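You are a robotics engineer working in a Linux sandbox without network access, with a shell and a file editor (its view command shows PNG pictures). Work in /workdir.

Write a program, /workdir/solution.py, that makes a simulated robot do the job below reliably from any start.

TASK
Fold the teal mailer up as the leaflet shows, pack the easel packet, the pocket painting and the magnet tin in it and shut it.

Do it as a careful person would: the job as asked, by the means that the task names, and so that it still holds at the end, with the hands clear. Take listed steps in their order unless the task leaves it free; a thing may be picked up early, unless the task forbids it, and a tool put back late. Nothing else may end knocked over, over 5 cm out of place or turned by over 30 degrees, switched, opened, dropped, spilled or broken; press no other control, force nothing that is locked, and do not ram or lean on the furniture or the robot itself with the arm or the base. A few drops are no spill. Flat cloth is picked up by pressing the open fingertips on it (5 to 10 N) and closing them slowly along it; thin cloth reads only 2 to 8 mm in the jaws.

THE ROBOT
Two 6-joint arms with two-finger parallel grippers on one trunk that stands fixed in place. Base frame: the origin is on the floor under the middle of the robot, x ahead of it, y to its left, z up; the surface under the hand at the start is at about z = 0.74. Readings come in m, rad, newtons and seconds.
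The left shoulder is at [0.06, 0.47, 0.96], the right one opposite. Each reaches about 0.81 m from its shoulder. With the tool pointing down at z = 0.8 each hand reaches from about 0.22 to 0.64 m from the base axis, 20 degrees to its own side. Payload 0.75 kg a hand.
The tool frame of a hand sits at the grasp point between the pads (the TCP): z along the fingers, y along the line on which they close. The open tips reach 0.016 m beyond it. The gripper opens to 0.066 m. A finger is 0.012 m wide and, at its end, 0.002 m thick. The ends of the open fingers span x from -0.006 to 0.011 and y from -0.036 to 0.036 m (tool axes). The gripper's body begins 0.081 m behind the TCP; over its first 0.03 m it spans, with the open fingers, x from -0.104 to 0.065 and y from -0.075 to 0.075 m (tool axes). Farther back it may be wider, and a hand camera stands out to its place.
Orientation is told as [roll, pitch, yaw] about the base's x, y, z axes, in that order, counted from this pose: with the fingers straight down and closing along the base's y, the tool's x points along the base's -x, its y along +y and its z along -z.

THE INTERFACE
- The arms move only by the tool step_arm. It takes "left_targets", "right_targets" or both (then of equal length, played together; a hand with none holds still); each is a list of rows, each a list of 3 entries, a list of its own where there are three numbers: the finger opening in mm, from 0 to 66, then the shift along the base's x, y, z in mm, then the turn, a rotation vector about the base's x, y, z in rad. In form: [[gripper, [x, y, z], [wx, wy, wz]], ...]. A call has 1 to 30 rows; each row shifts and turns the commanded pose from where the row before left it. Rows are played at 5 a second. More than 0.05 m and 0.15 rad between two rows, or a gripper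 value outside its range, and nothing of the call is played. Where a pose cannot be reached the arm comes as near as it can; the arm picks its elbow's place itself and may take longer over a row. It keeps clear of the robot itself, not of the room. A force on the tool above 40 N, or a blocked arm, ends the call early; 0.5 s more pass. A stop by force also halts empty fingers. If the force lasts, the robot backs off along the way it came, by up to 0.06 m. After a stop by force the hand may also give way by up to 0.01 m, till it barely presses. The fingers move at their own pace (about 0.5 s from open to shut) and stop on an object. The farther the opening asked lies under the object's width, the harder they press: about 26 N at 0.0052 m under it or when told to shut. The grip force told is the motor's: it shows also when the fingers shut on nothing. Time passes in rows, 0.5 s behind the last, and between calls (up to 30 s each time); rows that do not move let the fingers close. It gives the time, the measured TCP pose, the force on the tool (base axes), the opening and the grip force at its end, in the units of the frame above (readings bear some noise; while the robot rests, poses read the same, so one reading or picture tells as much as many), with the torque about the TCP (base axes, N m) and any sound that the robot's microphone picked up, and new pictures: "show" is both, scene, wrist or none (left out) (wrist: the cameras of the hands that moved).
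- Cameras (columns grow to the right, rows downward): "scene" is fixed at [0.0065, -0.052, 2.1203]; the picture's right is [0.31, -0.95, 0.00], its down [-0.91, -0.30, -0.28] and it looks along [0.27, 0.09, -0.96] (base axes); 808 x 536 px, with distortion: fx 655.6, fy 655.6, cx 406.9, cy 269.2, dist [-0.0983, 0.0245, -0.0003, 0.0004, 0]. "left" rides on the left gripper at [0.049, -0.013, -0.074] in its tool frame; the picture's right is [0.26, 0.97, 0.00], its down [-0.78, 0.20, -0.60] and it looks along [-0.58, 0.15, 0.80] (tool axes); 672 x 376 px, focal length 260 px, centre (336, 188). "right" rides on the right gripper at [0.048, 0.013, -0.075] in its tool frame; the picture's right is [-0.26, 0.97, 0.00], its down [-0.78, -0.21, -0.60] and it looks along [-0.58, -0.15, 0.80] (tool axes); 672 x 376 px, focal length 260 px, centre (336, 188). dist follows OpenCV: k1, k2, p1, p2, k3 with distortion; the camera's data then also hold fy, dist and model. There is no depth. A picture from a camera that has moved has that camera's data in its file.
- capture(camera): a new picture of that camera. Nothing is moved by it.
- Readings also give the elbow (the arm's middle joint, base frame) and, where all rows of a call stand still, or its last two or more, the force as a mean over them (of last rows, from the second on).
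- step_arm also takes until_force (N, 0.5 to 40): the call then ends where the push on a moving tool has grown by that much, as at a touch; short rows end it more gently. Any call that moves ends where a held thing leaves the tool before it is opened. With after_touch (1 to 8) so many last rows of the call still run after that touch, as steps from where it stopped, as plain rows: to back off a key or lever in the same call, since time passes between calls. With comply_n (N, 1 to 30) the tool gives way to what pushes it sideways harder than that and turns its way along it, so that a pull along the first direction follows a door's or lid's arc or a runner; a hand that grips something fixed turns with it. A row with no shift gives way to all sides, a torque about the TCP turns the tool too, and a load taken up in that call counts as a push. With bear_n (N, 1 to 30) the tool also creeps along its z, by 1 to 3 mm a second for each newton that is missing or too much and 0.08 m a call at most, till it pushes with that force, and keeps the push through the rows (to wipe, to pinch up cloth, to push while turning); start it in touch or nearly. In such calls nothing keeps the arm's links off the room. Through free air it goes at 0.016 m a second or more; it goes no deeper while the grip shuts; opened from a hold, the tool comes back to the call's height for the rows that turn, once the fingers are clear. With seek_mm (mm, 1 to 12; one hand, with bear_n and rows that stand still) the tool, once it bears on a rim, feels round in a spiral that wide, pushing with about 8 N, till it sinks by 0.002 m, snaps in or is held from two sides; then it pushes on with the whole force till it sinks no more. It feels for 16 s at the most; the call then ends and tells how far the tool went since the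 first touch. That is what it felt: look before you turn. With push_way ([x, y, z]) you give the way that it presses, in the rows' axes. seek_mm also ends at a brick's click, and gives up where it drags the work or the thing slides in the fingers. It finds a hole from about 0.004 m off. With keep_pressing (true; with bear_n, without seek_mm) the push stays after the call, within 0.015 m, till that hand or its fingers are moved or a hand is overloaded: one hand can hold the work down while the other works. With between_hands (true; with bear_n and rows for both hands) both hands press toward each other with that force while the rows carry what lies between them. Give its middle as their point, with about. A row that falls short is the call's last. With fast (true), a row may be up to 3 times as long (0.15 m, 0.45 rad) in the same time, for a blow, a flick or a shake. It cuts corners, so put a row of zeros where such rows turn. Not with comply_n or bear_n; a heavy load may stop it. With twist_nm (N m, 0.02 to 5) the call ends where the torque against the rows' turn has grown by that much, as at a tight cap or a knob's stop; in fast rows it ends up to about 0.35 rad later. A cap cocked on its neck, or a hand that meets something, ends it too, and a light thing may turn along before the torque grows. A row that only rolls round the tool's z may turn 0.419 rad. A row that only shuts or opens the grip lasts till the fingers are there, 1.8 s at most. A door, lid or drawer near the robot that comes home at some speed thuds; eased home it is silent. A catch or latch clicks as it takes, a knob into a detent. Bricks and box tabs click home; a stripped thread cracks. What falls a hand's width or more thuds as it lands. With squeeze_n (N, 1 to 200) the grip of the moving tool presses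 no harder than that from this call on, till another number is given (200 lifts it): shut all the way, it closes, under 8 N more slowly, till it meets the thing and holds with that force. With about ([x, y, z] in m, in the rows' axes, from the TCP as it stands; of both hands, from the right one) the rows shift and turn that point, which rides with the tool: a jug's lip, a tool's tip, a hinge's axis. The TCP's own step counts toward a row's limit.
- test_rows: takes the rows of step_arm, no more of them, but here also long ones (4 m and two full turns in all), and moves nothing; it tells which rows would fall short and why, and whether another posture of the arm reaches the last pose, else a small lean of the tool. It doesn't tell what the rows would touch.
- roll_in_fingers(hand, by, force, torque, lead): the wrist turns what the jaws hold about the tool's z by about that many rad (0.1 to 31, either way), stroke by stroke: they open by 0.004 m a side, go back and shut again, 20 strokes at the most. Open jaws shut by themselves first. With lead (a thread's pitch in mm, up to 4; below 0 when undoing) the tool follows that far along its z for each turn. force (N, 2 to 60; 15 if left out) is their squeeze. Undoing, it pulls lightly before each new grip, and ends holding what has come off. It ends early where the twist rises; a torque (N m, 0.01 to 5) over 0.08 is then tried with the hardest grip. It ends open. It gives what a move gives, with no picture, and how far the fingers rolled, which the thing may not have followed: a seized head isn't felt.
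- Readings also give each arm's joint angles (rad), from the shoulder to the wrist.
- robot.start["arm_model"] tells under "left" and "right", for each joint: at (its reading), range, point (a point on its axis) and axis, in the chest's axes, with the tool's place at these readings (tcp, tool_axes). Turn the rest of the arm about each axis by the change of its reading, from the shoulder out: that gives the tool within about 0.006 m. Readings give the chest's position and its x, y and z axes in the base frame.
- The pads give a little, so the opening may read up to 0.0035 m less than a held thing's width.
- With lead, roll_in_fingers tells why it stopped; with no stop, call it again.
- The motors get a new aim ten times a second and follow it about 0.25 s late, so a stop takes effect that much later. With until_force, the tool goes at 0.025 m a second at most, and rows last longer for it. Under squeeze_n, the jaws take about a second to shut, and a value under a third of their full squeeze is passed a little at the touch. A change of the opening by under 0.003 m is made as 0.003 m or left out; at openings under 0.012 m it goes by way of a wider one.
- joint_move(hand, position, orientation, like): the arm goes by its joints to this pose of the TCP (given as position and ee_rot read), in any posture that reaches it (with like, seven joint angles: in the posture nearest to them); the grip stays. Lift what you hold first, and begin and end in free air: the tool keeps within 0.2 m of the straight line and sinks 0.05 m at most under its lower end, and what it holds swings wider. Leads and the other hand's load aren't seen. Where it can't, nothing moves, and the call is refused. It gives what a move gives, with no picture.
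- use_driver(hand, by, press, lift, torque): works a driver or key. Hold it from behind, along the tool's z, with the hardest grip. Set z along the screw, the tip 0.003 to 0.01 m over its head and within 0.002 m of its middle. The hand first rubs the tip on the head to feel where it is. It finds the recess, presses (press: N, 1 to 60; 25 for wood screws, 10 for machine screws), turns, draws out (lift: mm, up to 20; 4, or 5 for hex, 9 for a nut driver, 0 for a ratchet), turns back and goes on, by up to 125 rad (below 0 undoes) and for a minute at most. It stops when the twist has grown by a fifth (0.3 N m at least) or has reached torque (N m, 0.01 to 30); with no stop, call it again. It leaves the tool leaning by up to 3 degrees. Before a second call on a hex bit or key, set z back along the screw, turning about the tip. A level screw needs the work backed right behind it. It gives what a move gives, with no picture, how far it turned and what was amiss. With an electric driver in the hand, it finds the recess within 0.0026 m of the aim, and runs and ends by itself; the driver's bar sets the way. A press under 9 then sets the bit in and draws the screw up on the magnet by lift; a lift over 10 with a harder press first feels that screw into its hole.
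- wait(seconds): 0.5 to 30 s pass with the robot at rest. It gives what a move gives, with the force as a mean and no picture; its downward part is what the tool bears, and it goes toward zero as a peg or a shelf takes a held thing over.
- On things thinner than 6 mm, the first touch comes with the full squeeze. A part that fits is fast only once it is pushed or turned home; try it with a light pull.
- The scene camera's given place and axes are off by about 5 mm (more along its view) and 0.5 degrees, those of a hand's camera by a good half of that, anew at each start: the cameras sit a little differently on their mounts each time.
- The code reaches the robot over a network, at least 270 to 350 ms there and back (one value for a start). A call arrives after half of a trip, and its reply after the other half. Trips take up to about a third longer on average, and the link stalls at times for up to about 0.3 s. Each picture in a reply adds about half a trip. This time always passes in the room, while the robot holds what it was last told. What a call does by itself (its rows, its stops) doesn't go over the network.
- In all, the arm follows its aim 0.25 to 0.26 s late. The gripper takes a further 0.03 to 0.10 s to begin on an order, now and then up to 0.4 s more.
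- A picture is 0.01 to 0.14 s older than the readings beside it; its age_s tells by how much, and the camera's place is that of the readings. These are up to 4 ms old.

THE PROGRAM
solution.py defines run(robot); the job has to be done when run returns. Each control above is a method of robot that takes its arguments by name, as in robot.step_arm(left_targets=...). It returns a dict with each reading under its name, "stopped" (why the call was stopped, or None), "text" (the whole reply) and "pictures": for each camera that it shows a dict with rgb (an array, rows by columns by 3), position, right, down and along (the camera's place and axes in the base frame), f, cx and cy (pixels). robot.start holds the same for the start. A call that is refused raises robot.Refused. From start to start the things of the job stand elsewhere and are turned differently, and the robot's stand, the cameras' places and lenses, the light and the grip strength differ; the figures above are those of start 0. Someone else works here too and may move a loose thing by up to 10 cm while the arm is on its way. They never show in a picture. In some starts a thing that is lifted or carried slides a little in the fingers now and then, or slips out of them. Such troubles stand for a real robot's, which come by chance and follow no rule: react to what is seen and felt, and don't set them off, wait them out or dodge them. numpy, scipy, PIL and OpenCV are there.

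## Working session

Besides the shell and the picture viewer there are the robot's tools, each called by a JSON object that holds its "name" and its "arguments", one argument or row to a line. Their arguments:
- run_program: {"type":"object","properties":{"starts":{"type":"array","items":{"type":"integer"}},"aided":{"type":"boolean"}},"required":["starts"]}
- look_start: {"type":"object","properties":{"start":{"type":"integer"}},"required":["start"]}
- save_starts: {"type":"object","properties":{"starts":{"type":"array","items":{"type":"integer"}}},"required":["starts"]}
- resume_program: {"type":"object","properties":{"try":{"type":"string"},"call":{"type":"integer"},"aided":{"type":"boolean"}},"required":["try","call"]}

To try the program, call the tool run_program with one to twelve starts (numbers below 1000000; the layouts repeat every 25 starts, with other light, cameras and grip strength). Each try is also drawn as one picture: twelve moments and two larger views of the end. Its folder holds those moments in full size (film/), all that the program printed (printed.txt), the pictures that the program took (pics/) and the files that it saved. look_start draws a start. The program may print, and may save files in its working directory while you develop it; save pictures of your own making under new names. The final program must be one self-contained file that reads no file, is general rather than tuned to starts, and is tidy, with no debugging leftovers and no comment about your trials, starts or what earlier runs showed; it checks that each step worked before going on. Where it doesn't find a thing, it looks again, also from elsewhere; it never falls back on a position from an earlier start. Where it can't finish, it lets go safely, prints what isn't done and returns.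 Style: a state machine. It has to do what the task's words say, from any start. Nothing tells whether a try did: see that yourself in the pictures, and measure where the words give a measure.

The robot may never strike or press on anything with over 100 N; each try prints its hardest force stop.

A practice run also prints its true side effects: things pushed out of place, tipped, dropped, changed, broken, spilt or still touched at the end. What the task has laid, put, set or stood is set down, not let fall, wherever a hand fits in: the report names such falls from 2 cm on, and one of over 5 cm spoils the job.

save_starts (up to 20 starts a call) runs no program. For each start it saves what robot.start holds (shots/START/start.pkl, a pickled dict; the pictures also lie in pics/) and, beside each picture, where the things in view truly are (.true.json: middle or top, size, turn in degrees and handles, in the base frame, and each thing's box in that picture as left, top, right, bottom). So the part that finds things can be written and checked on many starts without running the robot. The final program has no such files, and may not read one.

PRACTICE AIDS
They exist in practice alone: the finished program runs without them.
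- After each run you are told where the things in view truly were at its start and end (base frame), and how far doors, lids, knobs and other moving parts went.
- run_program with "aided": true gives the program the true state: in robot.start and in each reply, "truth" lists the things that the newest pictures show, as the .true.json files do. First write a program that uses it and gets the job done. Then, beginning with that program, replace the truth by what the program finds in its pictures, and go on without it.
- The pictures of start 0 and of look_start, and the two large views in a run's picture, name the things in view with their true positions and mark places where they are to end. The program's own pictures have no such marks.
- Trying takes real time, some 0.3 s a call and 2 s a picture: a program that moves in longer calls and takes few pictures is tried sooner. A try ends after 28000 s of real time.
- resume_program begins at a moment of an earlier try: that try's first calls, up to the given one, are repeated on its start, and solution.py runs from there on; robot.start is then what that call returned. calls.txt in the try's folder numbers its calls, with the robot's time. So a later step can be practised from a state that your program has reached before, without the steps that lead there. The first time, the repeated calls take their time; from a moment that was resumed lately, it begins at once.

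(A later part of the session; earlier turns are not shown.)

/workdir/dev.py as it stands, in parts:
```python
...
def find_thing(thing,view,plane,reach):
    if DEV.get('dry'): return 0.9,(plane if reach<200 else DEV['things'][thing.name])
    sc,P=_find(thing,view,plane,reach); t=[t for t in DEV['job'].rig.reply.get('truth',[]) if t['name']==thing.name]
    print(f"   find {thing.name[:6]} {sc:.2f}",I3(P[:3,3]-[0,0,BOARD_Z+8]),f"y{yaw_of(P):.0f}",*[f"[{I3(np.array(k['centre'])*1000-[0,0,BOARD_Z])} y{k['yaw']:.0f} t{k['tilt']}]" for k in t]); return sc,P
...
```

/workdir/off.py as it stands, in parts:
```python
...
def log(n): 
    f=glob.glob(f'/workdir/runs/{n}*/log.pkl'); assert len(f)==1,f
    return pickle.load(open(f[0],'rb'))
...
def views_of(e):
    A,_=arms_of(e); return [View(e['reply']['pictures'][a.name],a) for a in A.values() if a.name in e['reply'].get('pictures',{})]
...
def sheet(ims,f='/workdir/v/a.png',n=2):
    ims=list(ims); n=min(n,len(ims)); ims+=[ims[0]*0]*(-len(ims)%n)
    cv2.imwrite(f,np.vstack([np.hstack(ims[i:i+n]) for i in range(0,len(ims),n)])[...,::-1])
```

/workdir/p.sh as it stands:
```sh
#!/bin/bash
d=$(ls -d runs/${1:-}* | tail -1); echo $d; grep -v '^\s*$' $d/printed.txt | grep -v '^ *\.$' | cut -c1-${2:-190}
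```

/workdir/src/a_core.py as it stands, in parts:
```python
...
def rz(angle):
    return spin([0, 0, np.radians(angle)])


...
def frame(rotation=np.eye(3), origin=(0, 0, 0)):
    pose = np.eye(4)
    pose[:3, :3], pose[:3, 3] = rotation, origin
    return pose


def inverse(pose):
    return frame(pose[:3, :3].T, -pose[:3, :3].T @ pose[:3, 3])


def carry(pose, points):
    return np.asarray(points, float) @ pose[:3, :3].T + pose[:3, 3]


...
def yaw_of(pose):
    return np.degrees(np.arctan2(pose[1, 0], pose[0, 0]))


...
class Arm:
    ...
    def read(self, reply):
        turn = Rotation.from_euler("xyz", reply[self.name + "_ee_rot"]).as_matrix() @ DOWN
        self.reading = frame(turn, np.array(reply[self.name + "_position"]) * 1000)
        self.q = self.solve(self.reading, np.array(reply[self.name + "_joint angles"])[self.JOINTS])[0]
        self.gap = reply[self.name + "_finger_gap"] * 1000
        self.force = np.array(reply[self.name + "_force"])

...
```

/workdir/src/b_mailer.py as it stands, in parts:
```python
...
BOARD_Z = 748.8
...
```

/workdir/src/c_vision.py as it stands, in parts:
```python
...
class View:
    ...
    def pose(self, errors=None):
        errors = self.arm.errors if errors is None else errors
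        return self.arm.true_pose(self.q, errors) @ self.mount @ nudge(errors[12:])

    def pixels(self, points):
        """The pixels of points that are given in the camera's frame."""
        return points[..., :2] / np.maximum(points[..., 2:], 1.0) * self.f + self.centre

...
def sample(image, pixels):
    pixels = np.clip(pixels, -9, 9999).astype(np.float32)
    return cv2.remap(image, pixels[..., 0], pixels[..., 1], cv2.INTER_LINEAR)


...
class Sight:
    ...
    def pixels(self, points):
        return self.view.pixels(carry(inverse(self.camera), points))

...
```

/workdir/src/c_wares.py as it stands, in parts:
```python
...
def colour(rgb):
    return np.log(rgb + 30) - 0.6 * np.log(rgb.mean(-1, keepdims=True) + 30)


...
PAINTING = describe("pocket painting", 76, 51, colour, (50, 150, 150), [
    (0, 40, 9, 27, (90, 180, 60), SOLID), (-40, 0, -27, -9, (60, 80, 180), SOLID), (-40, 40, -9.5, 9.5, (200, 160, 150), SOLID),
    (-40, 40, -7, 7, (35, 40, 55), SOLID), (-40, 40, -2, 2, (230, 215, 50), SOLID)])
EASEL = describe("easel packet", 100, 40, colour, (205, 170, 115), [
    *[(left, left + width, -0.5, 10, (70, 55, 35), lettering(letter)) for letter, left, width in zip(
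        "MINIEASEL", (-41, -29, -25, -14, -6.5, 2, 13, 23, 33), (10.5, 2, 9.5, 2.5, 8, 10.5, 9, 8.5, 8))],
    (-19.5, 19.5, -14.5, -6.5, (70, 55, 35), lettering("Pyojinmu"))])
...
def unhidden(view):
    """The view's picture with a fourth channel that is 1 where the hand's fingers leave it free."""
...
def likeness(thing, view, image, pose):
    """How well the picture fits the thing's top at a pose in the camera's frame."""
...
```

```bash
cd /workdir && cat src/e_steps.py src/f_lid.py src/f_pack.py src/g_job.py
```

```text
# ----------------------------------------------------------------- folding

def pinch_ear(hand, lean, ear=90.0, point=(78, -119)):
    """Pinch the standing back ear; gives the way that holds it at any angle of the back wall."""
    def grip(wall, gap=0.0, rise=0.0):
        turn = ry(-wall) @ rx(90 - ear) @ tool(0, 0, lean + first - rise / 6)
        place = hand.on("back_ear", (*point, CARD / 2), back_ear=ear, back=wall)
        return Way(place - rise * turn[:, 2], turn, gap, (3, 0, 11))

    first = hand.angle("back")
    hand.look(grip(first, 50, 60), back=(first, 4))
    first = hand.angle("back")
    hand.go(grip(first, 50), speed=15)
    hand.go(grip(first))
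    return grip


def slide(hand, goal):
    grip, wall = pinch_ear(hand, -5), hand.angle("back")
    hand.mailer.pose = frame(origin=(*goal, BOARD_Z))
    hand.go(grip(wall), speed=8)
    hand.go(grip(wall, 50))
    hand.look(grip(wall, 50, 60), back=(wall, 4))


def behind_front(hand, angle, push=0.0):
    """The way on which a finger drives the front wall: against its edge at first, later behind it."""
    depth = np.interp(angle, [50, 75], [0, 14])
    place = hand.on("front", (depth - 123, -42, 0), front=angle)
    turn = tool(-90, np.interp(angle, [40, 90], [0, 25]), np.interp(angle, [45, 120], [-14, -8]))
    return Way(place, turn, 30, (3, depth / 10 - 16.4, 2 + depth), push * np.array([cos(angle), 0, -sin(angle)]))


def lift_front(hand):
    hand.look(READY)
    hand.go(Way((-120, -70, 70), tool(-70, 5, -5), 30))
    hand.lift_edge("front", (-123, -42), tool(-90, 0, -12), 44)
    hand.look(Way((-125, -60, 70), tool(-80, 5, -5), OPEN), front=(15, 10))


def raise_front(hand):
    first = hand.angle("front")
    start = moved(behind_front(hand, first), (-8, 0, 0))
    hand.go(moved(start, (0, 0, 25)), start, speed=15)
    hand.go(*[behind_front(hand, angle, np.interp(angle, [40, 60], [3, 0])) for angle in span(first, 100, 5)], speed=8)
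    hand.pause(1)
    hand.look(behind_front(hand, 80), behind_front(hand, 60), Way((-105, -45, 45)), Way((-95, -70, 110), tool(-30, 10, 5), OPEN), front=(45, 20))


def crease_front(hand, last=148):
    first = hand.angle("front") - 10
    start = behind_front(hand, first)
    hand.go(moved(start, (0, 0, 35)), start)
    hand.go(*[behind_front(hand, angle) for angle in span(first, last)], speed=10)
    hand.pause(7)
    hand.go(*[behind_front(hand, angle) for angle in span(last, 70, 18)], Way((-70, -60, 105)))
    hand.look(READY, front=(85, 15), front_ear=(-15, 10), **{hand.other.part("front ear"): (-15, 10)})


def fold_front_ear(hand, last=168):
    def way(angle):
        turn = tool(0, np.interp(angle, [20, 70, 120], [0, 22, 30]), np.interp(angle, [20, 70, 120], [-25, 0, 11]))
        return Way(hand.on("front_ear", (-65, -125, -3.5), front_ear=angle, front=84), turn, 0)

    first = hand.angle("front_ear")
    start = way(first - 30)
    hand.go(moved(start, start.turn[:, 2] * -85), start)
    hand.go(*map(way, span(first - 10, last)), speed=7)
    hand.pause(3)
    hand.go(*map(way, span(last, 60, 18)), Way((-20, -140, 100), tool(0, 15, 10)))
    hand.look(READY, front=(80, 6), front_ear=(95, 30))


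def right_front(hand):
    def way(angle):
        return Way(hand.on("front", (-108, -62, -4.5), front=angle), tool(0, 12, -25), 0)

    first = hand.angle("front") - 14
    hand.go(moved(way(first), (-20, 0, 45)), way(first))
    hand.go(*map(way, span(first, 94)), speed=6)
    hand.pause(1.5)
    hand.go(way(75), moved(way(75), (-20, 0, 45)))
    hand.look(READY, front=(87, 6))


def lift_side(hand):
    hand.look(Way((-20, -215, 90), tool(0, 12), OPEN))
    hand.lift_edge("inner", (0, -231.8), tool(0, 12), 54)
    hand.look(Way((-20, -225, 90), tool(0, 20), OPEN), inner=(15, 10))


def raise_side(hand):
    def way(outer, inner):
        place = hand.on("inner", (0, -200, 0), outer=outer, inner=inner)
        return Way(place, tool(0, np.interp(outer, [10, 70], [40, 32])), 50, (3, -25, 16))

    bent = hand.angle("inner") + 12
    hand.go(moved(way(0, 0), (0, -60, 45)), moved(way(0, 0), (0, -38, 6)), speed=20)
    hand.go(way(0, 8), *[way(outer, bent) for outer in span(0, 90)], speed=10)
    hand.pause(3)
    hand.go(*[way(outer, bent - 12) for outer in span(80, 25, 20)], Way((-10, -215, 110)))
    hand.look(Way((-50, -215, 150), tool(0, 20, 5), OPEN), outer=(40, 20), inner=(bent - 12, 6))


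def hold_back(hand):
    grip = pinch_ear(hand, 46 - hand.angle("back"), 80, (109, -107))
    hand.go(*map(grip, span(hand.angle("back"), 90, 5)), grip(90)._replace(force=-10 * UP), speed=7)
    hand.mailer.angles.update({"back": 90, hand.part("back ear"): 80})


def right_back_ear(hand, last=106):
    def way(angle):
        return Way(hand.on("back_ear", (95, -122, -4.5), back_ear=angle), tool(-30, 10, -25), 0)

    first = hand.angle("back_ear") - 20
    hand.go(moved(way(first), (-20, -25, 35)), way(first))
    hand.go(*map(way, span(first, last)), speed=6)
    hand.pause(1)
    hand.go(moved(way(60), (-20, -25, 35)), speed=15)
    hand.look(BESIDE, back_ear=(90, 8))


def astride(z, gap, out=0.0):
    """The way that has one finger on the outside of the side wall and the other inside the mailer."""
    return Way((-10, -89, z), tool(180, out, -8), gap, (3, max(gap, 9) / 2, 16))


def roll_side(hand):
    gap, bent = 20.0, hand.angle("inner") + 8

    def way(outer, top=0.0):
        height = np.interp(outer + bent, [88, 100], [58, 0])
        place = hand.on("inner", (-10, -173.5 - height, 0), outer=outer, top=top, inner=bent)
        thickness = np.interp(height, [0, 45, 58], [1.5, 19.5, 23])
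        return Way(place, tool(180, np.interp(top, [40, 90], [17, 12]), -8), gap, (3, -gap / 2 - thickness, 16 - 0.93 * height))

    first = min(hand.angle("outer"), 88 - bent)
    hand.go(Way((-20, -215, 150), tool(90, 15), gap), moved(way(first), (0, -25, 70)), moved(way(first), (0, -25, 0)))
    hand.go(*map(way, span(first, 91, 5)), speed=10)
    hand.go(*[way(91, top) for top in span(15, 90, 16)], speed=3, show="wrist")
    hand.go(astride(55, 22, 8), astride(45, 26, 8), astride(30, 34, 8), astride(16, 38, 8), speed=4)


def set_tabs(hand):
    """Pinch the double wall shut at its foot and wipe it down, which starts its tabs into their slots."""
    hand.squeeze(*[astride(17, gap, gap / 5) for gap in (33, 28, 23, 18, 13, 0)])
    hand.go(*[astride(17, 0)] * 3, squeeze_n=9)
    hand.go(astride(8, 0)._replace(force=-14 * UP), speed=1.5)
    hand.go(astride(8, 0))
    hand.go(Way(None, gap=38), squeeze_n=200)
    hand.rise(95)
    hand.mailer.angles.update({hand.part(name): 90.0 for name in ("outer", "top", "inner", "front ear", "back ear")})


def press_ridge(hand):
    way = Way((-5, -83, 72), tool(90, 5, -22), 0)
    hand.look(Way((-25, -100, 100), tool(150, 10, -20), OPEN))
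    hand.go(moved(way, (-5, 0, 15)))
    hand.go(way, speed=4)
    for force in (8, 16, 26):
        hand.go(way._replace(force=-force * UP))
    hand.go(way, moved(way, (-8, 0, 25)), speed=10)


def hold_wall(hand):
    way = Way((-6, -85, 55), tool(0, 0, -50), 40)
    hand.look(moved(way, way.turn[:, 2] * -55))
    hand.go(way, speed=15)
    hand.go(way._replace(gap=0))
    hand.go(way._replace(gap=0, force=-8 * UP))


# --------------------------------------------------------------------- lid

FLANK = Way((-10, -175, 135), rz(-10) @ tool(0, 62), OPEN)


def fold_wing(hand, last=155):
    def way(angle):
        turn = rz(np.interp(angle, [30, 150], [24, -12])) @ tool(0, 62)
        return Way(hand.on("wing", (152, -110, -5), wing=angle), turn, 0)

    hand.look(FLANK, lid=(hand.angle("lid"), 5))
    first = hand.angle("wing") - 20
    hand.go(moved(way(first), (10, -55, 20)), way(first))
    hand.go(*map(way, span(first, last)), speed=7, show="wrist")
    hand.pause(4)
    hand.go(*map(way, span(last, 60, 18)))
    hand.look(FLANK, lid=(hand.angle("lid"), 8), wing=(88, 20))


def fold_flap(hand, last=108):
    def way(angle, gap=0.0, away=0.0):
        turn = ry(90 - hand.angle("back") - hand.angle("lid") - angle) @ tool(-90, 85)
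        return Way(hand.on("flap", (269, -55, CARD / 2), flap=angle) - away * turn[:, 2], turn, gap)

    hand.look(way(hand.angle("flap"), 50, 90), lid=(hand.angle("lid"), 5), flap=(hand.angle("flap"), 5))
    first = hand.angle("flap")
    hand.go(way(first, 50), speed=15)
    hand.go(way(first))
    hand.go(*map(way, span(first, last)), speed=7, show="wrist")
    hand.pause(3)
    rest = 0.645 * (last - 15)
    hand.go(*map(way, span(last, rest)))
    hand.go(way(rest, 30))
    hand.look(way(rest, 30, 50), FLANK, lid=(hand.angle("lid"), 8), flap=(rest, 15))


def tuck_flap(hand):
    """With one finger on the flap and the other over the lid, lower the lid and lead the flap behind the front wall."""
    def on_flap(lid):
        flap = np.interp(lid, [first, max(48, first + 5)], [bent, 115])
        return Way(hand.on("flap", (265, -15, 0), lid=lid, flap=flap), tool(-90, 5, -25), 54, (3, -27, 16))

    def on_lid(lid):
        gap = np.interp(lid, [68, 80], [54, OPEN])
        return Way(hand.on("lid", (171, -15, 0), lid=lid), tool(-90, 5, np.interp(lid, [68, 90], [-8, 10])), gap, (3, gap / 2, 16))

    hand.look(Way((-40, -90, 225), tool(-45, 10, -20), OPEN), lid=(hand.angle("lid"), 5), flap=(hand.angle("flap"), 5))
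    first, bent = hand.angle("lid"), hand.angle("flap")
    hand.go(moved(on_flap(first), (-10, 0, 30)), on_flap(first), speed=20)
    hand.go(*map(on_flap, span(first, 62, 4)), speed=6, show="wrist")
    hand.go(*[on_flap(62)._replace(turn=tool(-90, 5, lean)) for lean in span(-22, -8, 3)], show="wrist")
    hand.go(*map(on_lid, span(70, 80, 3)), speed=3, show="wrist")
    hand.go(*map(on_lid, span(80, 90, 3)), on_lid(90)._replace(force=-8 * UP), speed=3, show="wrist")
    hand.pause(4)
    hand.rise(150)
    hand.look(Way((-70, -120, 160), tool(-20, 12, 0), OPEN), lid=(85, 10), flap=(92, 8))


def press_lid(hand):
    way = Way((-40, -5, 71), tool(0, 0, -8), OPEN)
    hand.go(moved(way, (0, 0, 50)))
    hand.go(way, way._replace(force=-8 * UP), way._replace(force=-16 * UP), speed=5)
    hand.pause(4)
    hand.go(way, moved(way, (0, 0, 50)), speed=6)


# ----------------------------------------------------------------- packing

SURE = 0.69
LOOKOUTS = [(280, -300, 225, 0), (430, -300, 225, 0), (350, -430, 190, -30), (400, -190, 200, 30), (500, -380, 190, 0),
            (330, -300, 200, 170), (260, -170, 200, 60)]


def scan(hand, things):
    """Look over the hand's side of the board; gives the likeliest pose of each thing's top."""
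    best = dict.fromkeys([thing.name for thing in things], (0.5, None))
    for x, y, z, yaw in LOOKOUTS:
        place, straight = hand.local(frame(origin=(x, -hand.side * y, BOARD_Z + z)))
        hand.go(*hand.via(Way(place, tool(yaw + straight), OPEN)), speed=45, show="wrist")
        for thing in things:
            if best[thing.name][0] < SURE:
                found = find_thing(thing, hand.view(), frame(origin=(420, 290 * hand.side, BOARD_Z + THICK)), 300)
                best[thing.name] = max(best[thing.name], found, key=lambda pair: pair[0])
        if min(score for score, _ in best.values()) >= SURE:
            break
    return {name: pose for name, (_, pose) in best.items()}


def outline_of(thing, pose):
    """Points round a thing, seen from above."""
    turns = np.arange(0, 360, 15)
    ring = np.c_[cos(turns), sin(turns), 0 * turns]
    ring = ring if thing is TIN else ring / abs(ring).max(1, keepdims=True)
    return carry(pose, ring * [thing.length / 2, thing.width / 2, 0])[:, :2]


def grasp_for(hand, thing, pose, leans, others):
    """The best way to take a thing by its width, with the tool leaning along its length."""
    def merit(way):
        base = placed(way, hand.side, hand.mailer.pose)
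        tips = base.place[:2] + np.outer([-38, 38], base.turn[:2, 1])
        apart = np.linalg.norm(tips[:, None] - others, axis=2).min(initial=20)
        swing = np.linalg.norm(spin_of(way.turn @ hand.turn().T))
        return min(hand.ease(way) / 0.25, (hand.room(way) - 3) / 15, (apart - 3) / 15, 1.0) - 0.03 * swing

    place, yaw = hand.local(pose)
    way = max((Way(place - (THICK - 2.5) * UP, rz(yaw + turn) @ tool(0, 0, lean), OPEN)
               for turn in range(0, 360, 20 if thing is TIN else 180) for lean in leans), key=merit)
    if hand.ease(way) < 0:
        raise Trouble(f"the {thing.name} is out of reach")
    return way


def pick(hand, thing, pose, leans, others):
    """Take a thing up; gives the way at which it was taken and its top's pose in the tool's frame."""
    for reach in (110, 50, 50, 50):
        hand.go(*hand.via(moved(grasp_for(hand, thing, pose, leans, others), 70 * UP)), show="wrist")
        score, seen = find_thing(thing, hand.view(), frame(origin=pose[:3, 3]), reach)
        if score < SURE - 0.05:
            raise Trouble(f"the {thing.name} is not where it was seen")
        seen = frame(pose[:3, :3], seen[:3, 3]) if thing is TIN else seen
        change, pose = np.linalg.norm(nudge_of(inverse(pose) @ seen)), seen
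        if change < 12:
            break
    way = grasp_for(hand, thing, pose, leans, others)
    hand.go(*hand.via(moved(way, 40 * UP)), moved(way, 20 * UP), moved(way, 10 * UP), way)
    hand.go(way._replace(gap=0), *[Way(None)] * 4, squeeze_n=14)
    held = inverse(hand.arm.true_pose()) @ pose
    held[1, 3] = 0
    hand.go(moved(way, 26 * UP)._replace(gap=0), speed=10, show="wrist")
    return way, in_hand(hand, thing, held)


def in_hand(hand, thing, held):
    """Check that a thing is still in the jaws, and see where."""
    if abs(hand.arm.gap - thing.width + 1) > 5:
        raise Slip(f"the {thing.name} is not in the jaws")
    score, seen = find_thing(thing, hand.view(), hand.arm.true_pose() @ held, 30)
    return inverse(hand.arm.true_pose()) @ seen if score > SURE - 0.05 else held


def set_down(hand, thing, held, place, turn):
    """Lower a held thing till the middle of its underside is at a place, and let go."""
    way = Way(place, turn, 0, carry(held, -THICK * UP) * [1, -hand.side, 1])
    height = hand.where(way.at)[2] - place[2]
    hand.go(moved(way, height * UP), moved(way, 12 * UP), moved(way, 5 * UP), moved(way, -UP), speed=14)
    hand.go(Way(None, gap=min(OPEN, thing.width + 13)), squeeze_n=200)
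    hand.go(Way(hand.where() + max(height, 45) * UP), speed=14)


def pack(hand, thing, pose, level, others):
    """Lay a thing in the middle of the mailer, on top of what is there up to a level."""
    crosswise = thing.length > 85
    turn = tool(-90, 0, -17) if crosswise else tool(180, 0, -13)
    _, held = pick(hand, thing, pose, [0 if crosswise else 13], others)
    x, y, z = hand.where()
    hand.go(Way((x, min(y, -300), z)), Way((min(x, 0), min(y, -300), z)))
    hand.go(*hand.via(Way((-40, -265, z), turn)))
    hand.go(Way((-25, -170, 92)), Way((-25, -25, 92)), Way((0, 0, 92)), show="wrist")
    held = in_hand(hand, thing, held)
    set_down(hand, thing, held, np.array([5, 0, level + (5.5 if crosswise else 0)]), turn)
    hand.go(Way((-15, 0, 100), gap=OPEN), show="wrist")
    score, seen = find_thing(thing, hand.view(), hand.mailer.pose @ frame(origin=(0, 0, level + THICK)), 60)
    print(thing.name, score, hand.local(seen))
    hand.go(Way((-35, -60, 105)), Way((-50, -190, 120)))
    hand.look(*hand.via(BESIDE))


# --------------------------------------------------------------------- job

PARK = Way((330, -300, 960), tool(45, 5), OPEN, TCP)
SURVEY = [((300, -150, 900), tool(-10, 15)), ((370, -140, 850), tool(20, 45)), ((320, -220, 855), tool(75, 0, -10)),
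          ((420, -90, 870), tool(95, 25, 15)), ((480, -230, 915), tool(125, 20)), ((400, -130, 885), tool(175, 25, -10))]


class Job:
    def __init__(self, robot):
        self.rig, self.mailer = Rig(robot), Mailer()

    def hand(self, side):
        return Hand(self.rig, self.mailer, side)

    def survey(self):
        sightings, pose = [], None
        for side in NAME:
            way = placed(PARK, side)
            self.rig.jump(side, frame(way.turn, way.place))
        for side in NAME:
            for place, turn in SURVEY:
                shift = np.zeros(3) if pose is None else (pose[:3, 3] - [335, 0, BOARD_Z]) * 0.4
                self.rig.move({side: [placed(Way(place, turn, OPEN, TCP), side, frame(origin=shift))]}, 45, "wrist")
                view = self.hand(side).view()
                guess = search_blank(view)
                fit = None if guess is None else fit_blank(view, guess)
                if fit:
                    pose = guess
                    sightings.append((view, *fit))
            self.rig.move({side: [placed(PARK, side)]}, 45)
        self.mailer.pose, miss = calibrate(sightings, pose)
```

```bash
cd /workdir && cat dev.py dry.py e.py pv.py ov.py off.py; sed -n 60,160p old_job.py
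```

```text
# ======================= development harness (not part of the final program)
import pickle, base64, zlib, traceback, sys
np.set_printoptions(suppress=True,linewidth=220,precision=1)
SH={'front wall':'F','back wall':'B','lid':'Lid','tuck flap':'T','left outer wall':'LO','left wall top':'LT','left inner wall':'LI','right outer wall':'RO','right wall top':'RT','right inner wall':'RI','left front ear':'LFe','left back ear':'LBe','right front ear':'RFe','right back ear':'RBe','left lid wing':'LW','right lid wing':'RW'}
DEV={'n':0,'log':[],'job':None,'quiet':False}
def I3(v): return '('+','.join(str(int(round(x))) for x in v)+')'
def truth_line(r):
    o=''
    for t in r.get('truth',[]):
        if t['name']=='teal mailer': o=f"M{I3(np.array(t['centre'][:2])*1000)}y{t['yaw']+90:.0f}"+(f" TILT{t['tilt']} " if t['tilt'] else ' ')+o
        if 'now' in t and abs(t['now']-DEV.setdefault('last',{}).get(t['name'],0))>1.4: o+=f"{SH[t['name'][12:]]}={t['now']:.0f} "; DEV['last'][t['name']]=t['now']
    return o
_call=Rig.call
def dev_call(self,control,**a):
    DEV['n']+=1
    r=_call(self,control,**a); job=DEV['job']; s=''
    P=np.eye(4) if job.mailer.pose is None else inverse(job.mailer.pose)
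    for side,arm in self.arms.items():
        if arm.name+'_targets' in a or a.get('hand')==arm.name:
            p=carry(P@arm.true_pose(),TIP); s+=f" {arm.name[0]}{I3(p)} e{I3(p-carry(P@arm.true_pose(arm.aimed),TIP))} F{I3(arm.force)} g{arm.gap:.1f}"
    ex=[l for l in r['text'].split('\n') if not l.startswith(('left_','right_','time','chest','left joints','right joints','stops so','picture')) and l.strip()]
    if not DEV['quiet'] or r['stopped']: print(DEV['n'],f"t{r['time']:.0f}"+s,'|',truth_line(r),ex or '')
    DEV['log'].append(dict(n=DEV['n'],control=control,args=a,reply=r,state=snapshot()))
    return r
Rig.call=dev_call
AB={k:''.join(w[0].upper() for w in k.split()) for k in CREASES}; AB.update(lid='Lid',flap='T')
_track=track
def track(views,pose,angles,doubt):
    if DEV.get('dry'): return pose,angles,dict.fromkeys(doubt,0.5)
    pose2,a,d=_track(views,pose,angles,doubt); T={t['name'][12:]:t['now'] for t in DEV['job'].rig.reply.get('truth',[]) if 'now' in t}
    DEV['log'][-1]['track']=(pose,dict(angles),doubt)
    def tr(c): return next((f"[{v:.0f}]" for k,v in T.items() if SH[k].upper()==AB[c].upper() and abs(v-a[c])>3),'')
    print('   see',I3(pose2[:2,3])+f"y{yaw_of(pose2):.0f}",*[f"{AB[c]}={a[c]:.0f}"+(f"~{d[c]:.0f}" if d[c]>2.5 else '')+tr(c) for c in CREASES if doubt[c]>3 or tr(c)])
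    return pose2,a,d
_find=find_thing
def find_thing(thing,view,plane,reach):
    if DEV.get('dry'): return 0.9,(plane if reach<200 else DEV['things'][thing.name])
    sc,P=_find(thing,view,plane,reach); t=[t for t in DEV['job'].rig.reply.get('truth',[]) if t['name']==thing.name]
    print(f"   find {thing.name[:6]} {sc:.2f}",I3(P[:3,3]-[0,0,BOARD_Z+8]),f"y{yaw_of(P):.0f}",*[f"[{I3(np.array(k['centre'])*1000-[0,0,BOARD_Z])} y{k['yaw']:.0f} t{k['tilt']}]" for k in t]); return sc,P
def snapshot():
    job=DEV['job']
    return pickle.dumps(dict(n=DEV['n'],job={**job.mailer.__dict__,**{k:v for k,v in job.__dict__.items() if k not in ('rig','mailer')}},arms={k:v.__dict__ for k,v in job.rig.arms.items()}))
def checkpoint(name):
    open(f'ck_{name}.pkl','wb').write(snapshot()); print('== checkpoint',name,'call',DEV['n'])
def wait(t): DEV['job'].rig.call('wait',seconds=t)
def run(robot):
    if STATE is None: job=Job(robot)
    else:
        st=pickle.loads(zlib.decompress(base64.b64decode(STATE))); job=Job.__new__(Job); job.__dict__.update(st['job']); DEV['n']=st['n']
        job.mailer=Mailer(); job.mailer.pose=job.__dict__.pop('pose'); job.mailer.angles=job.__dict__.pop('angles'); job.mailer.locked=job.__dict__.pop('locked',set())
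        job.rig=Rig.__new__(Rig); job.rig.robot=robot; job.rig.reply=robot.start; job.rig.arms={}
        for k,d in st['arms'].items():
            job.rig.arms[k]=Arm.__new__(Arm); job.rig.arms[k].__dict__.update(d)
    DEV['job']=job
    try: experiment(job,job.hand(LEFT),job.hand(RIGHT))
    except Exception: print(*[f'{f.name}:{f.line[:60]}' for f in traceback.extract_tb(sys.exc_info()[2])[1:4]],repr(sys.exc_info()[1]),sep='\n')
    pickle.dump(DEV['log'],open('log.pkl','wb'))
    if not DEV.get('dry'): print(' '*2600+'.')
def truth(name):
    if DEV.get("dry"): return 50
    for t in DEV['job'].rig.reply.get('truth',[]):
        if SH.get(t['name'][12:])==name: return t['now']
# kinematic dry run of solution.py (built with a STATE): reach + clearances per move
import sys,os
exec(open('/workdir/solution.py').read())
def boxpts(x,y,z,st=7):
    g=[np.linspace(a,b,max(2,int(abs(b-a)/st)+1)) for a,b in (x,y,z)]
    P=np.stack(np.meshgrid(*g,indexing='ij'),-1); m=np.zeros(P.shape[:3],bool); m[[0,-1]]=1; m[:,[0,-1]]=1; m[:,:,[0,-1]]=1
    return P[m]
def parts(side,gap):
    f=[]
    for z in np.arange(-10,-71,-5.):
        x0=np.interp(z,[-70,-55,-50,16],[-20,-20,-27,-1.4]); x1=np.interp(z,[-70,-55,-45,-33,16],[20,20,28,18,7.5])
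        o=np.interp(z,[-70,-50,-29,16],[25,25,19.5,2]); i=np.interp(z,[-50,16],[6.5,0])
        f+=[(x,s*(gap/2+y),z) for x in np.linspace(x0,x1,5) for y in (i,(i+o)/2,o) for s in (1,-1)]
    return dict(fing=np.array(f),**BODY_[side])
BODY_={s:dict(rail=boxpts((-28,28),(-75,75),(-98,-72)),d405=boxpts((-115,-60),(-24,24),(-138,-92)),cam=boxpts((40,65),(-s*13-18,-s*13+18),(-95,-70)),wrist=boxpts((-30,30),(-30,30),(-220,-98),12)) for s in (1,-1)}
def panel_dist(P,pose,outline):
    L=carry(inverse(pose),P); a=outline; b=np.roll(a,-1,0); d=b-a
    t=np.clip(((L[:,None,:2]-a)*d).sum(2)/(d*d).sum(1),0,1); e=np.linalg.norm(L[:,None,:2]-a-t[...,None]*d,axis=2).min(1)
    x,y=L[:,:1],L[:,1:2]; ins=(((a[:,1]>y)!=(b[:,1]>y))&(x<d[:,0]*(y-a[:,1])/(d[:,1]+1e-9)+a[:,0])).sum(1)%2==1
    return np.hypot(np.where(ins,0,e),np.maximum(abs(L[:,2]-1.45)-1.45,0)).min()
def dry_move(self,ways,speed=32.,show='none',**o):
    job=DEV['job'].mailer; C={s:self.arms[s].course(ways[s],speed) for s in ways}; n=max(map(len,C.values())); near={}; Q={s:[] for s in C}
    def note(k,d,lim):
        if d<lim: near[k]=min(near.get(k,99),round(float(d)))
    seq=DEV.pop('seq',None) or [job.angles]
    for i in range(n):
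        PP=panel_poses(job.pose,seq[min(len(seq)-1,int((i+.5)/n*len(seq)))])
        for s in C: self.arms[s].row(*C[s][min(i,len(C[s])-1)]); self.arms[s].q=self.arms[s].aimed; self.arms[s].gap=self.arms[s].gap_aimed; Q[s].append(self.arms[s].q)
        G={s:{k:carry(a.true_pose(),v) for k,v in parts(s,a.gap_aimed).items()} for s,a in self.arms.items()}
        from scipy.spatial import cKDTree
        note('hands',cKDTree(np.vstack(list(G[1].values()))).query(np.vstack(list(G[-1].values())))[0].min(),35)
        for s in C:
            for k,P in G[s].items():
                note(k+'/board',P[:,2].min()-BOARD_Z,8 if k=='fing' else 20); note(k+'/plate',np.maximum(P[:,0]-178,P[:,2]-836).min(),15)
                for name,p in PANELS.items():
                    if name not in DEV.get('skip',()): note(k+'/'+name,panel_dist(P,PP[name],p.outline),3 if k=='fing' else 10)
    DEV['n']+=1
    note('WRIST%',100*min(q[4] for s in C for q in Q[s]),33); note('ELBOW%',100*min(q[2] for s in C for q in Q[s]),55)
    import inspect; fn=[f.function for f in inspect.stack()]; fn=fn[fn.index('experiment')-1]
    DEV['rows']=DEV.get('rows',0)+n+4
    print(DEV['n'],fn,*[f"{NAME[s][0]}{carry(inverse(job.pose)@self.arms[s].true_pose(),TIP).round()} ro{Q[s][-1][5]:.1f}" for s in C],near or '')
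    return self.reply
_on=Hand.on
def dry_on(self,name,point,**o):
    DEV.setdefault('seq',[]).append({**self.mailer.angles,**{self.part(k):v for k,v in o.items()}}); return _on(self,name,point,**o)
Hand.on=dry_on; Hand.view=lambda s: None
def dry_call(self,c,**a):
    for arm in self.arms.values(): arm.q=arm.aimed
    return self.reply
Rig.move=dry_move; Rig.call=dry_call; DEV['dry']=True
def in_hand(h,t,held): return held
def checkpoint(n): print('==',n)
class R: start=pickle.load(open('/workdir/shots/22/start.pkl','rb'))
if __name__=='__main__':
    os.chdir('/tmp'); run(R)
def experiment(job,L,R):
    DEV['things']={t.name:frame(rz(0),(x,y,BOARD_Z+16)) for t,x,y in ((TIN,556,252),(PAINTING,419,272),(EASEL,390,-380))}
    job.mailer.locked={c for c in CREASES if not hangs_on(c,'lid')}; job.mailer.angles.update(dict.fromkeys(job.mailer.locked,89.7))
    L.go(BESIDE); R.unpinch(36); R.look(BESIDE)
    P={**scan(L,THINGS[:2]),**scan(R,THINGS[2:])}
    for i,(h,t) in enumerate(zip((L,L,R),THINGS)):
        pack(h,t,P[t.name],CARD+THICK*i,np.zeros((0,2)))
    checkpoint('packed')
# pv.py run call[:cam] ... -> v/a.png
import sys,pickle,glob,cv2,numpy as np
f=glob.glob(f'/workdir/runs/{sys.argv[1]}*/log.pkl')[0]; L={e['n']:e for e in pickle.load(open(f,'rb'))}
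ims=[]
for a in sys.argv[2:]:
    n,*c=a.split(':'); P=L[int(n)]['reply']['pictures']
    for k in P:
        if c and k[0] not in c[0]: continue
        im=P[k]['rgb'].copy()
        if len(c)>1:
            x,y,w=map(int,c[1].split(',')); h=w*376//672; im=im[max(0,y-h//2):y+h//2,max(0,x-w//2):x+w//2]
        im=cv2.resize(im,(672,376),interpolation=cv2.INTER_CUBIC); cv2.putText(im,f'{n} {k}',(5,18),0,.6,(255,0,0),2); ims.append(im)
if len(ims)%2 and len(ims)>1: ims.append(ims[0]*0)
out=ims[0] if len(ims)==1 else np.vstack([np.hstack(ims[i:i+2]) for i in range(0,len(ims),2)])
cv2.imwrite('/workdir/v/a.png',out[...,::-1])
# ov.py run call[t] ... : overlay of the tracked state (next call's state) or truth (t)
exec(open('/workdir/off.py').read())
L=log(sys.argv[1]); T=truths(L); E={e['n']:e for e in L}; ims=[]
for a in sys.argv[2:]:
    n=int(a.strip('t'))
    j=arms_of(E.get(n+1,E[n]))[1]; P,A=j['pose'],j['angles']
    if 't' in a: A=T[n][1]
    ims+=[overlay(v,P,A,a) for v in views_of(E[n])]
sheet(ims)
import pickle,time,glob,sys
exec(''.join(open(f).read() for f in sorted(glob.glob('/workdir/src/*.py'))))
np.set_printoptions(suppress=True,linewidth=200,precision=2)
def start(s): return pickle.load(open(f'/workdir/shots/{s%25}/start.pkl','rb'))
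def log(n): 
    f=glob.glob(f'/workdir/runs/{n}*/log.pkl'); assert len(f)==1,f
    return pickle.load(open(f[0],'rb'))
TN={'front wall':'front','back wall':'back','tuck flap':'flap'}
def tname(n):
    n=n[12:]; return TN.get(n,n.replace(' wall top',' top').replace(' wall','').replace('lid wing','wing'))
def arms_of(e):
    st=pickle.loads(e['state']); A={}
    for k,d in st['arms'].items(): A[k]=Arm.__new__(Arm); A[k].__dict__.update(d)
    return A,st['job']
def views_of(e):
    A,_=arms_of(e); return [View(e['reply']['pictures'][a.name],a) for a in A.values() if a.name in e['reply'].get('pictures',{})]
def truths(L,ang=None):
    """per call (pose, angles) from truth, carried forward"""
    ang=dict(ang or {c:arms_of(L[0])[1]['angles'][c] for c in CREASES}); pose=None; out={}
    for e in L:
        for t in e['reply'].get('truth',[]):
            if t['name']=='teal mailer': pose=frame(rz(t['yaw']+90),[*(np.array(t['centre'][:2])*1000),BOARD_Z])
            if 'now' in t: ang[tname(t['name'])]=t['now']
        out[e['n']]=(pose,dict(ang))
    return out
def overlay(view,pose,angles,txt=''):
    s=Sight(view); im=view.rgb.copy(); i,p,a,o=s.edges(stacked(pose,angles),3)
    for px,f in zip(s.pixels(p),np.isfinite(o)): cv2.circle(im,tuple((px*16).astype(int)),20,(255,255,0) if f else (255,0,0),-1,cv2.LINE_AA,4)
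    cv2.putText(im,txt,(5,18),0,.6,(255,0,255),2); return im
def sheet(ims,f='/workdir/v/a.png',n=2):
    ims=list(ims); n=min(n,len(ims)); ims+=[ims[0]*0]*(-len(ims)%n)
    cv2.imwrite(f,np.vstack([np.hstack(ims[i:i+n]) for i in range(0,len(ims),n)])[...,::-1])
        self.rig.move({side: [placed(PARK, side)]}, 45)

    def hold(self, side, place, turn, gap=60.0, force=12.0):
        above = np.add(place, (0, 0, 20))
        self.go(side, Way(above, turn, gap))
        self.go(side, Way(place), Way(place, force=(0, 0, -force / 2)), Way(place, force=(0, 0, -force)), speed=8)

    def lift_edge(self, side, panel, edge, turn, angle=40.0, gap=30.0, push=5.5):
        """Raise a flat panel by pressing one fingertip against its edge."""
        edge, corner = np.array([*edge, 1.0]), (3, -gap / 2, 16)
        axis = np.array([*PANELS[panel].axis, 0])
        inward, down = np.cross(axis, [0, 0, 1]), np.array([0, 0, -1.0])
        self.go(side, Way(edge - 8 * inward - 15 * down, turn, gap, corner))
        self.go(side, Way(edge - 8 * inward, at=corner), Way(edge - 8 * inward, at=corner, force=3 * down), speed=6)
        self.go(side, Way(edge, at=corner, force=3 * down + 2 * inward),
                Way(edge, at=corner, force=3 * down + push * inward), speed=3)
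        arc = []
        for a in np.linspace(0, angle, 9):
            place = self.on(panel, edge, a)
            arc.append(Way(place, spin(axis * np.radians(max(0, a - 10) * 0.6)) @ turn, at=corner,
                           force=push * (self.on(panel, edge + inward, a) - place)))
        self.go(side, *arc, speed=5, show="wrist")
        self.go(side, Way(self.on(panel, edge - 12 * inward, angle), gap=60, at=corner), speed=6)

    def fork(self, panel, point, angles, heading, gap=5.0):
        """The way to a point of a panel with a finger on each side of it, pointing about along heading."""
        pose = panel_poses(np.eye(4), {**self.angles, **angles})[panel]
        across = pose[:3, 2]
        along = unit(heading - across * (across @ heading))
        return Way(carry(pose, (*point, CARD / 2)), np.c_[np.cross(across, along), across, along], gap)

    def arc(self, panel, point, first, last, turn, **way):
        """Ways that follow a point of a panel from one angle to another; turn gives the tool's turn at each."""
        angles = np.linspace(first, last, int(abs(last - first) / 9) + 2)
        return [Way(self.on(panel, point, angle), turn(angle), **way) for angle in angles]

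    def pause(self, seconds):
        self.rig.call("wait", seconds=seconds)

    def lift(self, side, height=60.0):
        place = carry(inverse(self.pose) @ self.rig.arms[side].true_pose(), TIP)
        self.rig.move({side: [Way(carry(self.pose, place + (0, 0, height)))]}, 20)

    def fold_back_ear(self, side):
        ear, point, finger = "right back ear", (85, -123, 0), (3, -20, 16)

        def turn(angle):
            return tool(0, np.interp(angle, [60, 150], [40, 32]))

        self.go(side, Way((85, -148, 25), turn(0), 40, finger), Way((85, -146, 3), at=finger), speed=15)
        self.go(side, *self.arc(ear, point, 4, 155, turn, at=finger), speed=7, show="wrist")
        self.pause(3)
        self.go(side, *self.arc(ear, point, 155, 60, turn, at=finger)[::2], Way((85, -130, 80), at=finger), show="wrist")

    def look(self, pose=5.0, **doubts):
        """Update the mailer's state from the newest pictures; tells how well each part is known."""
        views = [self.view(side) for side in NAME if NAME[side] in self.rig.reply["pictures"]]
        doubt = {**dict.fromkeys(CREASES, 1.5), "pose": pose, **doubts}
        self.pose, self.angles, doubt = track(views, self.pose, self.angles, doubt)
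        return doubt

    def swing_back(self, side, target, lean, ear=90.0, point=(78, -119)):
        """Pinch the standing back ear and turn the back wall by it."""
        def grip(wall, gap, rise=0.0):
            turn = ry(-wall) @ rx(90 - ear) @ tool(0, 0, lean + self.angles["back"] - rise / 6)
            place = self.on("right back ear", (*point, CARD / 2), ear, back=wall)
            return Way(place - rise * turn[:, 2], turn, gap, (3, 0, 11))

        self.go(side, grip(self.angles["back"], 50, 60), show="wrist")
        self.look(back=4)
        first = self.angles["back"]
        self.go(side, grip(first, 50), speed=15)
        self.go(side, grip(first, 0))
        self.go(side, *[grip(wall, 0) for wall in np.linspace(first, target, 12)], speed=7, show="wrist")
        return grip

    def raise_back(self, side):
        for _ in range(3):
            first = self.angles["back"]
            lean = min(15, 5 + first / 2, 42 - first)
            target = min(88, first + lean + 47)
            grip = self.swing_back(side, target, lean)
            self.pause(3)
            rest = 0.6 * (target - 20)
            self.go(side, *[grip(wall, 0) for wall in np.linspace(target, rest, 4)], speed=10)
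            self.go(side, grip(rest, 50))
            self.go(side, grip(rest, 50, 60), Way((60, -130, 110), tool(0, 20, -10)), show="wrist")
            self.angles["back"] = rest
            self.look(back=8, lid=4)
            if self.angles["back"] > 35:
                return
        raise Trouble("the back wall does not stay up")

    def both(self, *ways, pose=None, **options):
        pose = self.pose if pose is None else pose
        return self.rig.move({side: [placed(way, side, pose) for way in ways] for side in NAME}, **options)

    def behind_front(self, angle, push=0.0):
        """The way on which a fingertip drives the front wall: against its edge at first, later behind it."""
        place = self.on("front", (np.interp(angle, [45, 100], [-123, -109]), -42, 1), angle)
        turn = tool(-90, np.interp(angle, [40, 90], [0, 25]), np.interp(angle, [10, 30, 45, 120], [-12, -3, -15, -8]))
```

```bash
cd /workdir && ./p.sh 049 170 | tail -50; python pv.py 049 245 246 243 244
```

```text
   find magnet 0.98 (561,249,8) y0 [(557,252,8) y-159 t0]
   find pocket 0.87 (423,269,8) y-141 [(420,272,8) y-141 t0]
217 t543 r(-102,-285,225) e(1,2,0) F(-1,1,-2) g65.5 | M(369,-5)y2  
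   find easel  0.79 (391,-385,8) y93 [(391,-380,8) y93 t0]
218 t548 l(202,251,72) e(1,1,-1) F(-9,4,0) g65.7 | M(369,-5)y2  
   find magnet 0.97 (562,249,8) y0 [(557,252,8) y-159 t0]
219 t550 l(202,251,1) e(0,2,-1) F(0,-1,2) g65.7 | M(369,-5)y2  
220 t552 l(201,251,1) e(0,2,-2) F(-4,2,4) g52.2 | M(369,-5)y2  
221 t554 l(203,250,27) e(1,1,-2) F(4,-1,-2) g52.2 | M(369,-5)y2  
   find magnet 0.97 (561,250,34) y1 [(558,253,34) y-159 t0]
222 t557 l(-3,300,26) e(-3,0,-1) F(4,-1,-2) g52.2 | M(369,-5)y2  
223 t563 l(-40,268,27) e(-1,2,0) F(3,-3,-4) g52.2 | M(369,-5)y2  
224 t565 l(-41,268,26) e(-1,3,-1) F(2,-3,-3) g52.2 | M(369,-5)y2  
225 t568 l(-1,1,90) e(-1,1,-2) F(-4,8,0) g52.2 | M(369,-5)y2  
   find magnet 0.87 (370,-8,97) y165 [(368,-5,95) y7 t0]
226 t570 l(5,2,5) e(0,2,3) F(-3,3,8) g52.1 | M(369,-5)y2  
227 t572 l(6,2,4) e(1,2,1) F(-4,6,7) g65.7 | M(370,-7)y2  
228 t574 l(5,2,89) e(-1,0,-1) F(0,0,-2) g66.0 | M(370,-7)y2  
229 t575 l(-17,2,98) e(-2,2,-2) F(3,-6,-1) g66.0 | M(370,-7)y2  
   find magnet 0.97 (376,-8,11) y4 [(375,-5,11) y7 t0]
magnet tin 0.9669977426528931 (array([ 5.1, -0.4, 18.9]), np.float64(-1.351819223761839))
230 t578 l(-51,191,119) e(-1,1,-1) F(2,-4,-2) g66.0 | M(370,-7)y2  
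231 t584 l(-50,191,120) e(0,1,0) F(5,-4,0) g66.0 | M(370,-7)y2  
   see (372,-10)y2
232 t587 l(60,278,71) e(0,1,-1) F(-4,1,0) g66.0 | M(370,-7)y2  
   find pocket 0.80 (423,269,8) y-141 [(420,272,8) y-141 t0]
233 t589 l(58,280,1) e(-2,2,-1) F(0,0,4) g65.8 | M(370,-7)y2  
234 t592 l(59,279,1) e(-2,2,-2) F(0,0,7) g50.3 | M(370,-7)y2  
235 t594 l(61,278,28) e(1,1,0) F(0,0,-2) g50.2 | M(370,-7)y2  
   find pocket 0.73 (424,271,35) y-141 [(420,274,35) y-141 t0]
236 t596 l(-1,302,27) e(-1,2,-1) F(4,-2,-3) g50.2 | M(370,-7)y2  
237 t603 l(-38,270,27) e(-2,2,-1) F(2,-3,-2) g50.2 | M(370,-7)y2  
238 t604 l(-42,266,28) e(-2,1,0) F(2,-2,-3) g50.2 | M(370,-7)y2  
239 t607 l(-1,1,90) e(-1,1,-2) F(-4,7,0) g50.2 | M(370,-7)y2  
   find pocket 0.68 (369,-9,97) y1 [(367,-6,97) y2 t1]
240 t610 l(8,0,20) e(1,1,1) F(-1,1,6) g50.2 | M(370,-7)y2  
241 t612 l(8,2,14) e(0,2,-4) F(1,-2,1) g64.2 | M(370,-7)y2  
242 t614 l(7,1,83) e(-1,0,-2) F(-1,-1,-3) g64.2 | M(370,-7)y2  
243 t615 l(-17,1,96) e(-2,1,-4) F(4,-8,-1) g64.2 | M(370,-7)y2  
   find pocket 0.79 (376,-4,27) y2 [(376,-1,27) y2 t0]
pocket painting 0.7932753562927246 (array([ 3.9, -5.4, 34.9]), np.float64(0.2686500618877579))
244 t617 l(-48,190,120) e(2,0,0) F(2,-4,-2) g64.2 | M(370,-7)y2  
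245 t624 l(-49,192,120) e(1,2,0) F(3,-2,-1) g64.2 | M(370,-7)y2  
   see (372,-10)y2
246 t631 r(7,-374,69) e(1,2,-4) F(-4,-1,1) g65.5 | M(370,-7)y2  
   find easel  0.60 (486,-392,8) y172 [(391,-380,8) y93 t0]
experiment:pack(h,t,P[t.name],CARD+THICK*i,np.zeros((0,2)))
pack:_, held = pick(hand, thing, pose, [0 if crosswise else 13], 
pick:raise Trouble(f"the {thing.name} is not where it was seen")
Trouble('the easel packet is not where it was seen')
```

View /workdir/v/a.png

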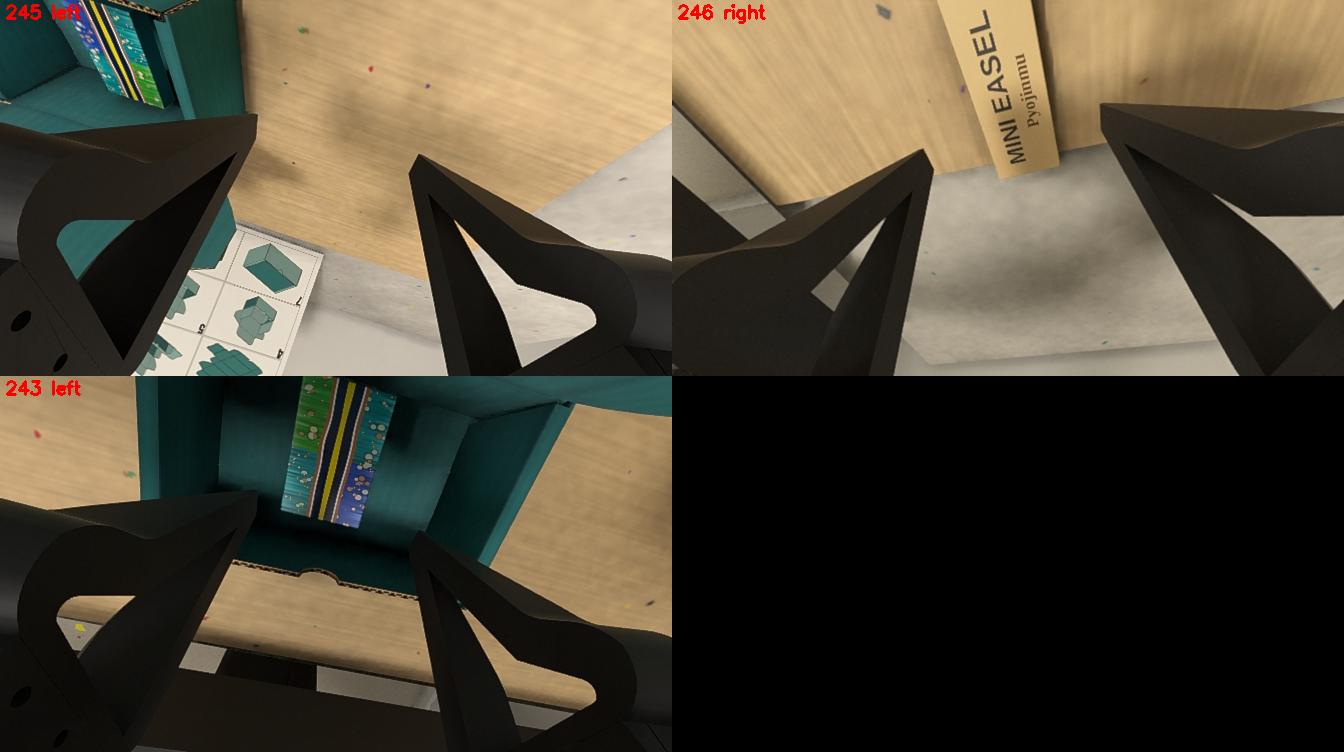

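```bash
cd /workdir && cat t6.py && cat > t8.py <<'E'
exec(open('off.py').read())
L={e['n']:e for e in log('049')}
ims=[]
for n,t,P in ((246,EASEL,frame(rz(93),(391,-385,BOARD_Z+16))),(217,EASEL,frame(rz(93),(391,-385,BOARD_Z+16))),(232,PAINTING,frame(rz(-141),(423,269,BOARD_Z+16)))):
    v=views_of(L[n])[0]; im=unhidden(v)
    sc,Q=find_thing(t,v,frame(origin=P[:3,3]),20); print(sc,Q[:3,3],yaw_of(Q), likeness(t,v,im,inverse(v.pose())@P))
    x,y=np.meshgrid(np.arange(-60,60,.2),np.arange(30,-30,-.2))
    r=sample(v.rgb,v.pixels(carry(inverse(v.pose())@Q,np.dstack([x,y,0*x]))))
    pat=sample(t.pattern,(np.dstack([x,y,0*x])-t.points[0,0])[...,:2]); pat=np.clip((pat-1.2)*200,0,255).astype(np.uint8)
    rr=np.clip((colour(r.astype(np.float32))-1.2)*200,0,255).astype(np.uint8)
    ims+=[rr,pat]
sheet(ims)
E
python t8.py
```

```text
exec(open('/workdir/off.py').read())
LY=pickle.load(open('LY.pkl','rb')); res={t.name:[] for t in THINGS}; t0=time.time()
for s in range(0,25,int(sys.argv[1])):
    S=start(s)
    for side in NAME:
        v=View(S['pictures'][NAME[side]],Arm(side,S))
        g=search_blank(v); f=None if g is None else fit_blank(v,g)
        if not f: continue
        m=LY[s]['teal mailer']; cam=frame(rz(m['yaw']+90),[*(np.array(m['centre'][:2])*1000),BOARD_Z])@f[0]
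        D=v.pose()@inverse(cam)
        for th in THINGS:
            sc,P=find_thing(th,v,D@frame(origin=(400,side*250,BOARD_Z+16)),300); P=inverse(D)@P; t=LY[s][th.name]
            T=frame(rz(t['yaw']),[*(np.array(t['centre'][:2])*1000),BOARD_Z+16])
            vis=(sample(unhidden(v),v.pixels(carry(inverse(cam)@T,th.points)))[...,3]>.99).mean()*(abs(T[1,3]-side*250)<300)
            res[th.name].append((sc,vis,*nudge_of(inverse(T)@P)[[0,1,5]],s))
print(time.time()-t0)
for n,r in res.items():
    r=np.array(r); ok=np.hypot(r[:,2],r[:,3])<12
    print(n,'hits',np.sort(r[ok,0]),'\n bias',np.median(r[ok,2:5],0),'\n false',np.sort(r[~ok,0])[-10:],'\n missed',r[~ok&(r[:,1]>.5)][:,[0,1,5]].round(2).tolist())
0.5612391829490662 [ 390.26 -383.67  764.8 ] 92.85571425013181 0.4623136520385742
0.7936574220657349 [ 390.68 -385.    764.8 ] 92.57958470899229 0.7843437194824219
0.8037446141242981 [423.29 269.41 764.8 ] -141.31991121317353 0.8011958599090576
```

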